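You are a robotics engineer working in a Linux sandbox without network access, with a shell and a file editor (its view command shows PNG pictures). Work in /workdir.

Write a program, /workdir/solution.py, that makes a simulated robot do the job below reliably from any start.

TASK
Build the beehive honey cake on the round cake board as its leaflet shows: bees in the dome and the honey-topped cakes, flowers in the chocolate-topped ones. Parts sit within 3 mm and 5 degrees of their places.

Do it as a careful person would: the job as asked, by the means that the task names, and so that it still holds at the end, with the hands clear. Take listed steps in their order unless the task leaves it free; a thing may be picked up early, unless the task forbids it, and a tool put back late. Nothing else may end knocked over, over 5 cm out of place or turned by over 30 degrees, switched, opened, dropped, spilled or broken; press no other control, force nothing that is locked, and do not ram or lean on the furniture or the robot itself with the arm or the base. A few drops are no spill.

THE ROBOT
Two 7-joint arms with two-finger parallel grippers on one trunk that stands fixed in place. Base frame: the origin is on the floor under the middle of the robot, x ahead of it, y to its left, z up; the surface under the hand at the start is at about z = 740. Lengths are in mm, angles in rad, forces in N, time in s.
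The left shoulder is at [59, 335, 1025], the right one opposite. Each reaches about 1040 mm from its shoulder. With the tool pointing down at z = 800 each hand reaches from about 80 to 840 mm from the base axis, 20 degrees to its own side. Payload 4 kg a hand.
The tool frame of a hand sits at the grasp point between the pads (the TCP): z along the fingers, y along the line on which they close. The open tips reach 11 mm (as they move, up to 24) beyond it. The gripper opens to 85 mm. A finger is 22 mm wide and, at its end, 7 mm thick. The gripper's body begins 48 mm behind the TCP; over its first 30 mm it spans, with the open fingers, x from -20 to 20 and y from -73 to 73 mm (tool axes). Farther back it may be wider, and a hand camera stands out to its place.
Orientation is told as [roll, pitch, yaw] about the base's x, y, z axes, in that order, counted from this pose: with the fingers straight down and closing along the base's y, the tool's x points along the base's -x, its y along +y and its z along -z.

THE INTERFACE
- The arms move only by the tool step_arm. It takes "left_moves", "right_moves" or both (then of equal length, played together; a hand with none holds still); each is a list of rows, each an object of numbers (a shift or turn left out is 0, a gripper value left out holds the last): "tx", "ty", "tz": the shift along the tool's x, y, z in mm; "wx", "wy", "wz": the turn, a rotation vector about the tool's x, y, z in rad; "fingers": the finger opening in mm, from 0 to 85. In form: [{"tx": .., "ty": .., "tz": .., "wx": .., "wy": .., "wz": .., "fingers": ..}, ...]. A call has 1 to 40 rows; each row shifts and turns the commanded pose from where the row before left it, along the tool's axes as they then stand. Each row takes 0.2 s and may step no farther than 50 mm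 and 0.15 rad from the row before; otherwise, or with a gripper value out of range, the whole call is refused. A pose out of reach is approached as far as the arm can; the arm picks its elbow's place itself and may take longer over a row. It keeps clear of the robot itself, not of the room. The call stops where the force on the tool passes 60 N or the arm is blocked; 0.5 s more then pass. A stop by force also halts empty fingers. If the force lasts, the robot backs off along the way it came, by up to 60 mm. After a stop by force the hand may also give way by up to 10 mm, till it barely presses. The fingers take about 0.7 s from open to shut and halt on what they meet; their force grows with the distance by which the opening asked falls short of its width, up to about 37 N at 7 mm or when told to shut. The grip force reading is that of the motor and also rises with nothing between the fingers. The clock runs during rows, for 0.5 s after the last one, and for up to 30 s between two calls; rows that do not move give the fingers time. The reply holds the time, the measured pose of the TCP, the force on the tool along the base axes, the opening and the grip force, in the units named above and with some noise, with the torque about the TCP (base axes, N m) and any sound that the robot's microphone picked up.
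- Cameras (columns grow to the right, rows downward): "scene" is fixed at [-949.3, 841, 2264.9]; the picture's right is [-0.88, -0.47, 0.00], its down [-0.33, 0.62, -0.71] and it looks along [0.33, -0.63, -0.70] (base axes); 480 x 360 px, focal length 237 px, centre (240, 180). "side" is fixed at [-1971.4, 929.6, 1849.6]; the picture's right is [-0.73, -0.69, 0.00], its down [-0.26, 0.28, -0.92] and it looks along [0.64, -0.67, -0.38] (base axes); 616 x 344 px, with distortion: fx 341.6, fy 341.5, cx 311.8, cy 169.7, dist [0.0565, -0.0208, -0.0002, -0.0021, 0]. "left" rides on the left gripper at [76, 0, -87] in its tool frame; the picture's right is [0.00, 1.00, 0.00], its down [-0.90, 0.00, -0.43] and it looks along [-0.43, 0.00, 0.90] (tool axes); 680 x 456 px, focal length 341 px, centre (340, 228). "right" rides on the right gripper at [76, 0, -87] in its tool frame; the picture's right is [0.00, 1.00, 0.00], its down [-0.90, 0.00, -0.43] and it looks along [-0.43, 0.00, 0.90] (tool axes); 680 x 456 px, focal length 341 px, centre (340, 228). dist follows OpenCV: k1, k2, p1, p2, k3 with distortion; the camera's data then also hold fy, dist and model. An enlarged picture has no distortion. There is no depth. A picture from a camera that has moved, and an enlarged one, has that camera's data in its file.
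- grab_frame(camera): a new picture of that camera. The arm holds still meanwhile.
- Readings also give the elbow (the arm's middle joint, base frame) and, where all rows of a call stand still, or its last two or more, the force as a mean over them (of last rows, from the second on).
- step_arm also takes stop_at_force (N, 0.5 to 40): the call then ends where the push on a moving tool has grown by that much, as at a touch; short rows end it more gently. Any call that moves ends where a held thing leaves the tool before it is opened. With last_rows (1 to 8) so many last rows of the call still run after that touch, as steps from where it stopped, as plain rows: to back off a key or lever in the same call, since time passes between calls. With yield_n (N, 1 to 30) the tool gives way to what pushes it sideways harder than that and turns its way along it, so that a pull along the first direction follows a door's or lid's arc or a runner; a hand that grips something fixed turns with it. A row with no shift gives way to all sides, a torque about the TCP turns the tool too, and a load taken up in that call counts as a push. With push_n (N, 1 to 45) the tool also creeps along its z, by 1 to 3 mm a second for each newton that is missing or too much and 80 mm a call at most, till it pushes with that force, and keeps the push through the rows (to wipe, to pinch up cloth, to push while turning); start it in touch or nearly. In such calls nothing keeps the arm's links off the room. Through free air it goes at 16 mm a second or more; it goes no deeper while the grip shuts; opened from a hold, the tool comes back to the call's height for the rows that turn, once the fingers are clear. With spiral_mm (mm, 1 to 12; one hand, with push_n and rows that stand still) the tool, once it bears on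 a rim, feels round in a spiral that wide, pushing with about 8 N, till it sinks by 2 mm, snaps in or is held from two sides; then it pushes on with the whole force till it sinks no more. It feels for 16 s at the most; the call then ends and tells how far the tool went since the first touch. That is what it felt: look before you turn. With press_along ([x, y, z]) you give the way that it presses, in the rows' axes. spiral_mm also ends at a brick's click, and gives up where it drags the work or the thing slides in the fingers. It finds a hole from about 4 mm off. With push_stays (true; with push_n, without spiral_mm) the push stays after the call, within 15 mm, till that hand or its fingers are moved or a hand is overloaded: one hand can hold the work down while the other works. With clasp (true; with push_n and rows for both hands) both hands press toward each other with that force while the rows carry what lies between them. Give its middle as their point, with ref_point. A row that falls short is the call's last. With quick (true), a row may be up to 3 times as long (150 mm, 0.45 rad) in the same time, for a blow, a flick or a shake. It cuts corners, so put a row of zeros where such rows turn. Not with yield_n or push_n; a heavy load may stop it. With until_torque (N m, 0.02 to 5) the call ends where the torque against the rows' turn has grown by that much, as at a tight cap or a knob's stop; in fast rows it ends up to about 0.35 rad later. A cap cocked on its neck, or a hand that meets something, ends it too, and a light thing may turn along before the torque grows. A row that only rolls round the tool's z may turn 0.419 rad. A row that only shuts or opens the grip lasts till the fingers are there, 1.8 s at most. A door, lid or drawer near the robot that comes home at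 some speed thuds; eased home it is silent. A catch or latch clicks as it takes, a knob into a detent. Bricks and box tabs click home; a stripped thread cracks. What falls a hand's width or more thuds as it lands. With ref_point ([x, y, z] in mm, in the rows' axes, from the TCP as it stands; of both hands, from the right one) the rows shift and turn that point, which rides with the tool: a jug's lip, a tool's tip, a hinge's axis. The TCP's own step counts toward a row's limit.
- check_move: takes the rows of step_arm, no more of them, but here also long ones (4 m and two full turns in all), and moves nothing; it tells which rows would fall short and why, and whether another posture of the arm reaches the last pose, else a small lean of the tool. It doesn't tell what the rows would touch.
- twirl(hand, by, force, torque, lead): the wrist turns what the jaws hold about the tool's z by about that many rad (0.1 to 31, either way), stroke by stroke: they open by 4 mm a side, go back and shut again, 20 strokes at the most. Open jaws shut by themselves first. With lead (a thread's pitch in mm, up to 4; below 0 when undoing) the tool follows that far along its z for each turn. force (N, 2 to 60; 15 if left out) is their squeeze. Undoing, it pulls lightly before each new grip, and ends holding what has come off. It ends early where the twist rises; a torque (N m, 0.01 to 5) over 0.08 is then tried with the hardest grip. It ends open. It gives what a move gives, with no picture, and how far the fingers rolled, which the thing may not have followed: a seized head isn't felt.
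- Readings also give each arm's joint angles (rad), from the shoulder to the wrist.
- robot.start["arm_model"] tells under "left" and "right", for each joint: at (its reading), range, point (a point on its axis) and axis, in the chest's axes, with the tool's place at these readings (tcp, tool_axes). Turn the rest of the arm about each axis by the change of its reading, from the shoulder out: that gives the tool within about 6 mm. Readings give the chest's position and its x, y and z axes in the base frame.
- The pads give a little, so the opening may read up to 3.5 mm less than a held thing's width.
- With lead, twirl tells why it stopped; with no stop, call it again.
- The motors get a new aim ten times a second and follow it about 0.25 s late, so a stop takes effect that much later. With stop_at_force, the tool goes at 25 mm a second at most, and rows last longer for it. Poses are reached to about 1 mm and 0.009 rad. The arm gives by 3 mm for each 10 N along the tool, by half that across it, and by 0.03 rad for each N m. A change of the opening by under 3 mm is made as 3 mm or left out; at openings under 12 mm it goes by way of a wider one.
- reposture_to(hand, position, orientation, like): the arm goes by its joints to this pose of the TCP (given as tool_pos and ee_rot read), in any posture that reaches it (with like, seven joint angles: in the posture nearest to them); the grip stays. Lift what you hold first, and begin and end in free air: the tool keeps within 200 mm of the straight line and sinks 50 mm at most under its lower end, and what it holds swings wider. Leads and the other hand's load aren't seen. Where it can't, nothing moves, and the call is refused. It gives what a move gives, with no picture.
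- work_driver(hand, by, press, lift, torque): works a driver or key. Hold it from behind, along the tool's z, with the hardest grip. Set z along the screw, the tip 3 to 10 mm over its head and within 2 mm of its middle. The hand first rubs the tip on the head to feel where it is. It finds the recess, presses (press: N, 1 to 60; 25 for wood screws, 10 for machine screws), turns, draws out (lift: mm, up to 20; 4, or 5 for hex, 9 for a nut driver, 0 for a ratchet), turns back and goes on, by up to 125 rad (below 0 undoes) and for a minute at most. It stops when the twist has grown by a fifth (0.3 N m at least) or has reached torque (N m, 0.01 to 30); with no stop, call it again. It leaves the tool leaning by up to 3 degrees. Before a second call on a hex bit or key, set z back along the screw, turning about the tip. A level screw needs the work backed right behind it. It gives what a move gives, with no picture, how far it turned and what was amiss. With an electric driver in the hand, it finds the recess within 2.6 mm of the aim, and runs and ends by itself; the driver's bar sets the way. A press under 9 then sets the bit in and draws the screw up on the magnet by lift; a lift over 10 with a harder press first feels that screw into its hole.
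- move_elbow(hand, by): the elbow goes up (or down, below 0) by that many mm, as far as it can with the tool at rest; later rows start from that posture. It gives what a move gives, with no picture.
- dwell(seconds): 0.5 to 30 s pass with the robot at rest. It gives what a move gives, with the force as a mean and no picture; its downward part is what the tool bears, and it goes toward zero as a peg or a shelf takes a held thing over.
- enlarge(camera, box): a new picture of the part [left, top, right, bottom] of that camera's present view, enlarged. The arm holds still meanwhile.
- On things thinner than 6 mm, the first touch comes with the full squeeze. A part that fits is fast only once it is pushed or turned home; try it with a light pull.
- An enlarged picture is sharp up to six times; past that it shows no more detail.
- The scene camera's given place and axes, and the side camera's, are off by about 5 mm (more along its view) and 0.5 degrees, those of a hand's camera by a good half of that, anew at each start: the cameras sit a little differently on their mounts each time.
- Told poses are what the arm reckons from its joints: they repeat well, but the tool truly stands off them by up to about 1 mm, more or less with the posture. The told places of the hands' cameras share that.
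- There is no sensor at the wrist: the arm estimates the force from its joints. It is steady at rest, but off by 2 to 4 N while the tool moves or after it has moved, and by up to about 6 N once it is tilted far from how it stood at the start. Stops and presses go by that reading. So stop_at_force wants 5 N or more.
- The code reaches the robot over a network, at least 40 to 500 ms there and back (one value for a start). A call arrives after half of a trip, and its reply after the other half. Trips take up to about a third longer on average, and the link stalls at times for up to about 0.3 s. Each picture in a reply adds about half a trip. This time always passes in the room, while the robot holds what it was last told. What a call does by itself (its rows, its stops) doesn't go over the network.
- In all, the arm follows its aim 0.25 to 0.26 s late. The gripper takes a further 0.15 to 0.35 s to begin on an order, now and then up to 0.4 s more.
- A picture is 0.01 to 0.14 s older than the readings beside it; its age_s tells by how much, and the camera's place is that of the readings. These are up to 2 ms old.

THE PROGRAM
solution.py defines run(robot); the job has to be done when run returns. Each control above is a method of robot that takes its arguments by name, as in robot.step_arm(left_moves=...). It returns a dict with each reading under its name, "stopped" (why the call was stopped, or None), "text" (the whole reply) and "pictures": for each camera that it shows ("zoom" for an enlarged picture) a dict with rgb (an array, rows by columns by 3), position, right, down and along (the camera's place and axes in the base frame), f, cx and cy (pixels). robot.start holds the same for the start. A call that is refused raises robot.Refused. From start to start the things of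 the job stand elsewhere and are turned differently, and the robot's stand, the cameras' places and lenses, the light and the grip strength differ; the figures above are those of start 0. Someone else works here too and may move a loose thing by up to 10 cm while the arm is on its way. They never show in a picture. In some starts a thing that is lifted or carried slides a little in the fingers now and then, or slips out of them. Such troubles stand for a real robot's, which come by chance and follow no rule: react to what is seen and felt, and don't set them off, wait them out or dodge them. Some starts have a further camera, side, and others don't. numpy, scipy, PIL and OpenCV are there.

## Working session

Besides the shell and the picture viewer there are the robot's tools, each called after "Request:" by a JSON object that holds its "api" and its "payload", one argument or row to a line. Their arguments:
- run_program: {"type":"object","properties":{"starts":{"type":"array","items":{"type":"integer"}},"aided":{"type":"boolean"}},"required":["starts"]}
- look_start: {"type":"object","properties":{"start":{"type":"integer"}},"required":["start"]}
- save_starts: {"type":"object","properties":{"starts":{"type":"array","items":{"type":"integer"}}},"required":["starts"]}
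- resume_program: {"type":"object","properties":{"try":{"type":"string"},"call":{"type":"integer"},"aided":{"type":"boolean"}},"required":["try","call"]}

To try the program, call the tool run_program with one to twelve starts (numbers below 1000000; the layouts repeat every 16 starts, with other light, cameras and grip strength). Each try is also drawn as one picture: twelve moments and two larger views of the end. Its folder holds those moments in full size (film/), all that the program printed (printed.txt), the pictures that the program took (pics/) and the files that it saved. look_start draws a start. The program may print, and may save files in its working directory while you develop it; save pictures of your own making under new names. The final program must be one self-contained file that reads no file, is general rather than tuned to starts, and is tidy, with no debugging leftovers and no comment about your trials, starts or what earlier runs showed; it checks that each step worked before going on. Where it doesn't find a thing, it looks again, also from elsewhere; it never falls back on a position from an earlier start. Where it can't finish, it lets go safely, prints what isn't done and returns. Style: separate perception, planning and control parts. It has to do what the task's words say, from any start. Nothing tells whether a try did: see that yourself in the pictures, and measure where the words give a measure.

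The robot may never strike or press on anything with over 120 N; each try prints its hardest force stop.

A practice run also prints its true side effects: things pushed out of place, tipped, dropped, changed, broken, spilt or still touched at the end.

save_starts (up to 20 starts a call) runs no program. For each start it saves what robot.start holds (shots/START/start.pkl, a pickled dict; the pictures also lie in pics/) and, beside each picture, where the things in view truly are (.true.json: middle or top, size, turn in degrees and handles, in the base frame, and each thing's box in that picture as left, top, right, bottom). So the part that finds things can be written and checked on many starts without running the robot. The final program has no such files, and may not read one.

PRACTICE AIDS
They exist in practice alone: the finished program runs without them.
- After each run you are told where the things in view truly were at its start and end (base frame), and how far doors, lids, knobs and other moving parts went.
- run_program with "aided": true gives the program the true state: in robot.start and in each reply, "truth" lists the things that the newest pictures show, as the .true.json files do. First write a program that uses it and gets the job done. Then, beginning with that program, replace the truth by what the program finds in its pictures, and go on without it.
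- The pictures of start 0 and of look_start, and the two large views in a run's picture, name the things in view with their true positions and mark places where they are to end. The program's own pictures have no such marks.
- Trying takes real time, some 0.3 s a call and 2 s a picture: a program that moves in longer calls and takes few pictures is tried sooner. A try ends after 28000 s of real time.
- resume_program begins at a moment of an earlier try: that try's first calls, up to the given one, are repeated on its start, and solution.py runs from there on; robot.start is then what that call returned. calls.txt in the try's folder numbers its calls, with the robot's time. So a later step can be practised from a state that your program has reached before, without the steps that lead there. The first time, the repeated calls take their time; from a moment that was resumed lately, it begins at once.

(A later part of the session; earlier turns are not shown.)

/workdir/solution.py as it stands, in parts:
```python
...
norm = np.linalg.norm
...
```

View /workdir/view/a.png

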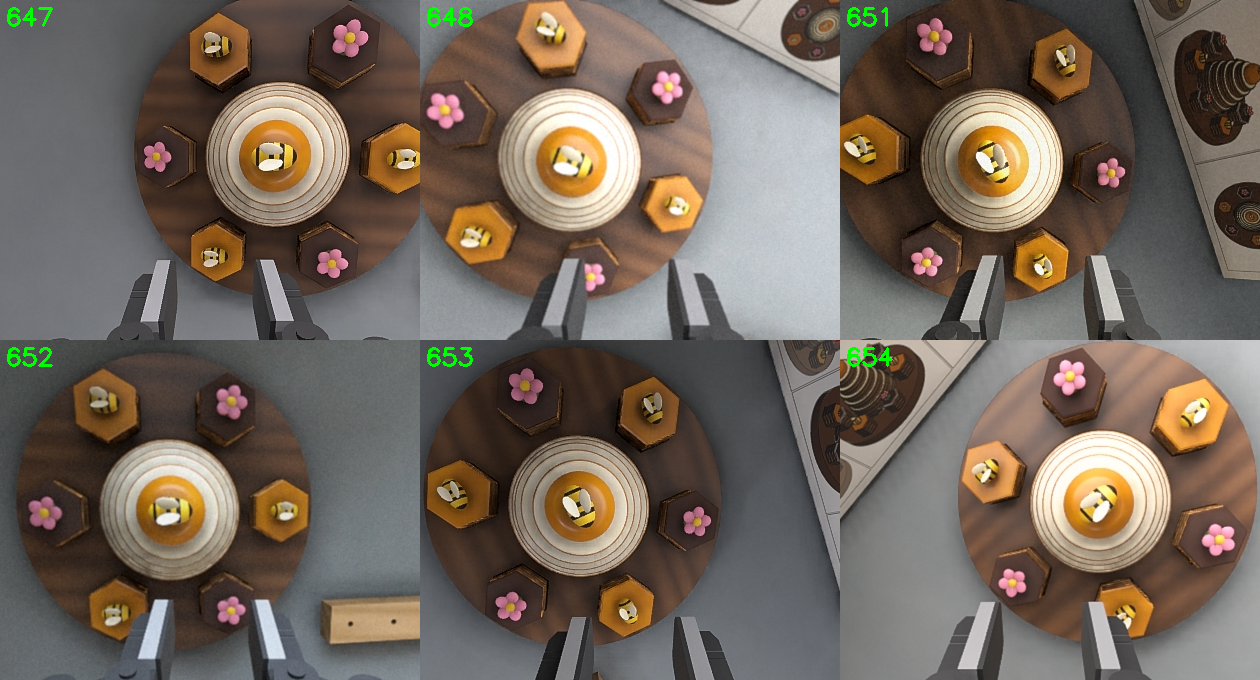

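```bash
cd /workdir && cat > /tmp/m.py <<'E'
import numpy as np
R={647:((610,100,-89),-88,[(610,100),(610,100),(610,100),(610,99),(611,99),(610,100),(610,100)],[(688,146,151),(608,190,31),(611,9,31),(532,53,-149),(530,144,91),(688,55,-89)],[(610,100,-89,360)]),
648:((676,217,-91),-90,[(676,217),(676,217),(676,217),(677,217),(677,217),(677,217),(676,217)],[(674,127,-151),(597,174,-31),(599,264,149),(678,308,-150),(756,261,149),(754,170,29)],[(756,261,-90,360),(678,308,53,72)]),
651:((663,98,-89),-90,[(663,99),(663,98),(663,98),(663,99),(664,98),(663,99),(663,98)],[(583,143,-29),(585,51,31),(663,7,-150),(662,189,-149),(742,144,31),(742,54,-89)],[(663,7,-89,360),(585,51,-161,72)]),
652:((605,100,-90),-88,[(605,100),(605,101),(606,100),(604,99),(605,100),(604,100),(605,101)],[(604,10,-150),(683,55,91),(683,146,30),(526,55,90),(527,146,30),(605,191,-90)],[(604,11,-90,360),(605,191,126,72)]),
653:((567,105,-90),-91,[(567,104),(567,105),(567,104),(567,105),(566,105),(568,104),(568,105)],[(567,14,-90),(488,59,150),(646,150,-90),(567,195,-30),(489,150,-30),(646,59,-150)],[(567,105,-90,360)]),
654:((655,150,-90),-91,[(655,150),(655,150),(655,151),(655,150),(655,151),(655,150),(655,150)],[(733,196,-29),(577,105,-150),(576,195,90),(733,105,30),(655,59,-30),(656,241,90)],[(655,150,-89,360),(576,105,126,72)])}
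w=lambda a,m:abs((a+m/2)%m-m/2)
for s,(b,d,L,C,T) in R.items():
    c=np.array(b[:2],float);A=np.radians(b[2]+60*np.arange(6));P=c+91*np.c_[np.cos(A),np.sin(A)];Q=np.vstack([P,c])
    print(s,'layers %.1f'%max(np.hypot(*(np.array(l)-c)) for l in L),'door',w(d-b[2],360),
      'cakes %.1f'%max(np.linalg.norm(P-k[:2],axis=1).min() for k in C),max(w(k[2]-b[2],60) for k in C),
      'toppers %.1f'%max(np.linalg.norm(Q-k[:2],axis=1).min() for k in T),max(w(k[2]-b[2],k[3]) for k in T))
E
python3 /tmp/m.py
echo "-- file checks"; grep -nE "^(import|from) " solution.py
grep -nE "open\(|imread|imwrite|np\.load|np\.save|pickle|truth|DEBUG|TODO" solution.py | head
grep -niE "#.*(start [0-9]|trial|earlier run|tries|practice)" solution.py | head
grep -n "print(" solution.py; sed -n 1,30p solution.py; awk 'length>100' solution.py | wc -l
```

```text
647 layers 1.4 door 1.0 cakes 1.8 0.0 toppers 0.0 0.0
648 layers 1.0 door 1.0 cakes 1.3 1.0 toppers 0.4 1.0
651 layers 1.0 door 1.0 cakes 1.6 1.0 toppers 1.6 0.0
652 layers 1.4 door 2.0 cakes 1.4 1.0 toppers 2.2 0.0
653 layers 1.4 door 1.0 cakes 1.0 0.0 toppers 0.0 0.0
654 layers 1.0 door 1.0 cakes 1.0 1.0 toppers 0.5 1.0
-- file checks
10:import copy
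11:import itertools
12:from collections import Counter, namedtuple
13:from contextlib import suppress
14:from dataclasses import dataclass, replace
16:import cv2
17:import numpy as np
18:from scipy.spatial import ConvexHull, cKDTree
19:from scipy.spatial.transform import Rotation
409:    def footprint(self):
2331:                print(f"{part.kind.name}: {mishap}")
2445:            print("Not in place:", ", ".join(f"{count} x {name}" for name, count in undone.items()))
"""Builds the beehive honey cake on its board, in the order of the leaflet.

The hand cameras find the parts by fitting their shapes to edges in the pictures. Each part is
then taken, measured in the fingers, set down and checked; a topper that can't be stood up in one
move is set down on the way and taken anew. What has moved or fallen is searched for again.

The file has six parts: geometry, the kit, perception, planning, control and the job.
Lengths are in mm, angles in rad, forces in N; poses are 4 x 4 matrices in the base frame.
"""
import copy
import itertools
from collections import Counter, namedtuple
from contextlib import suppress
from dataclasses import dataclass, replace

import cv2
import numpy as np
from scipy.spatial import ConvexHull, cKDTree
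from scipy.spatial.transform import Rotation

# ======================================================================================
# Geometry
# ======================================================================================

X, Y, Z = np.eye(3)
TAU = 2 * np.pi
DEGREE = TAU / 360
norm = np.linalg.norm
inv = np.linalg.inv

0
```

View /workdir/runs/083_start654/film.png

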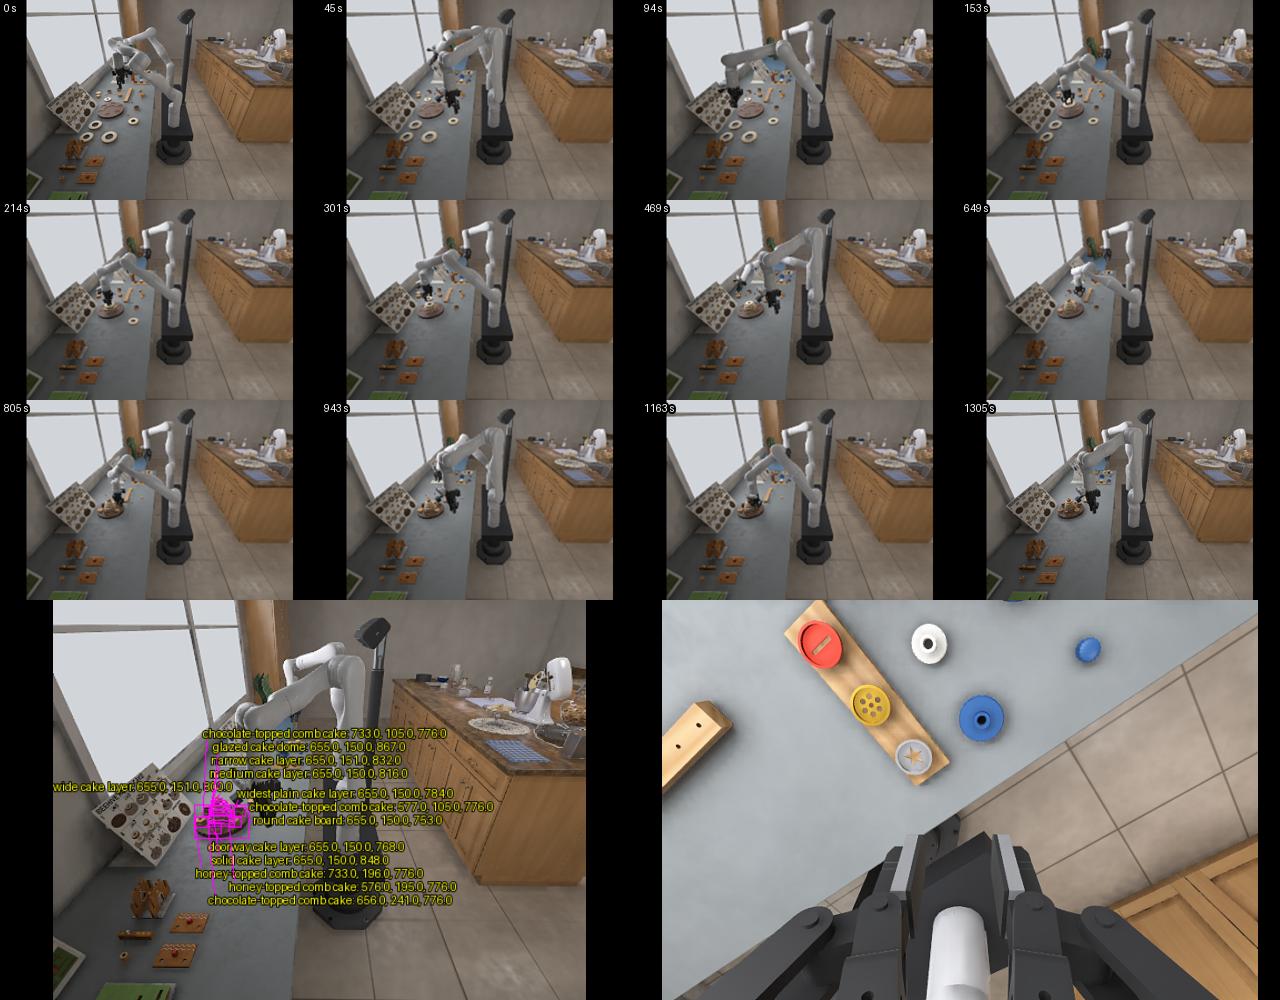

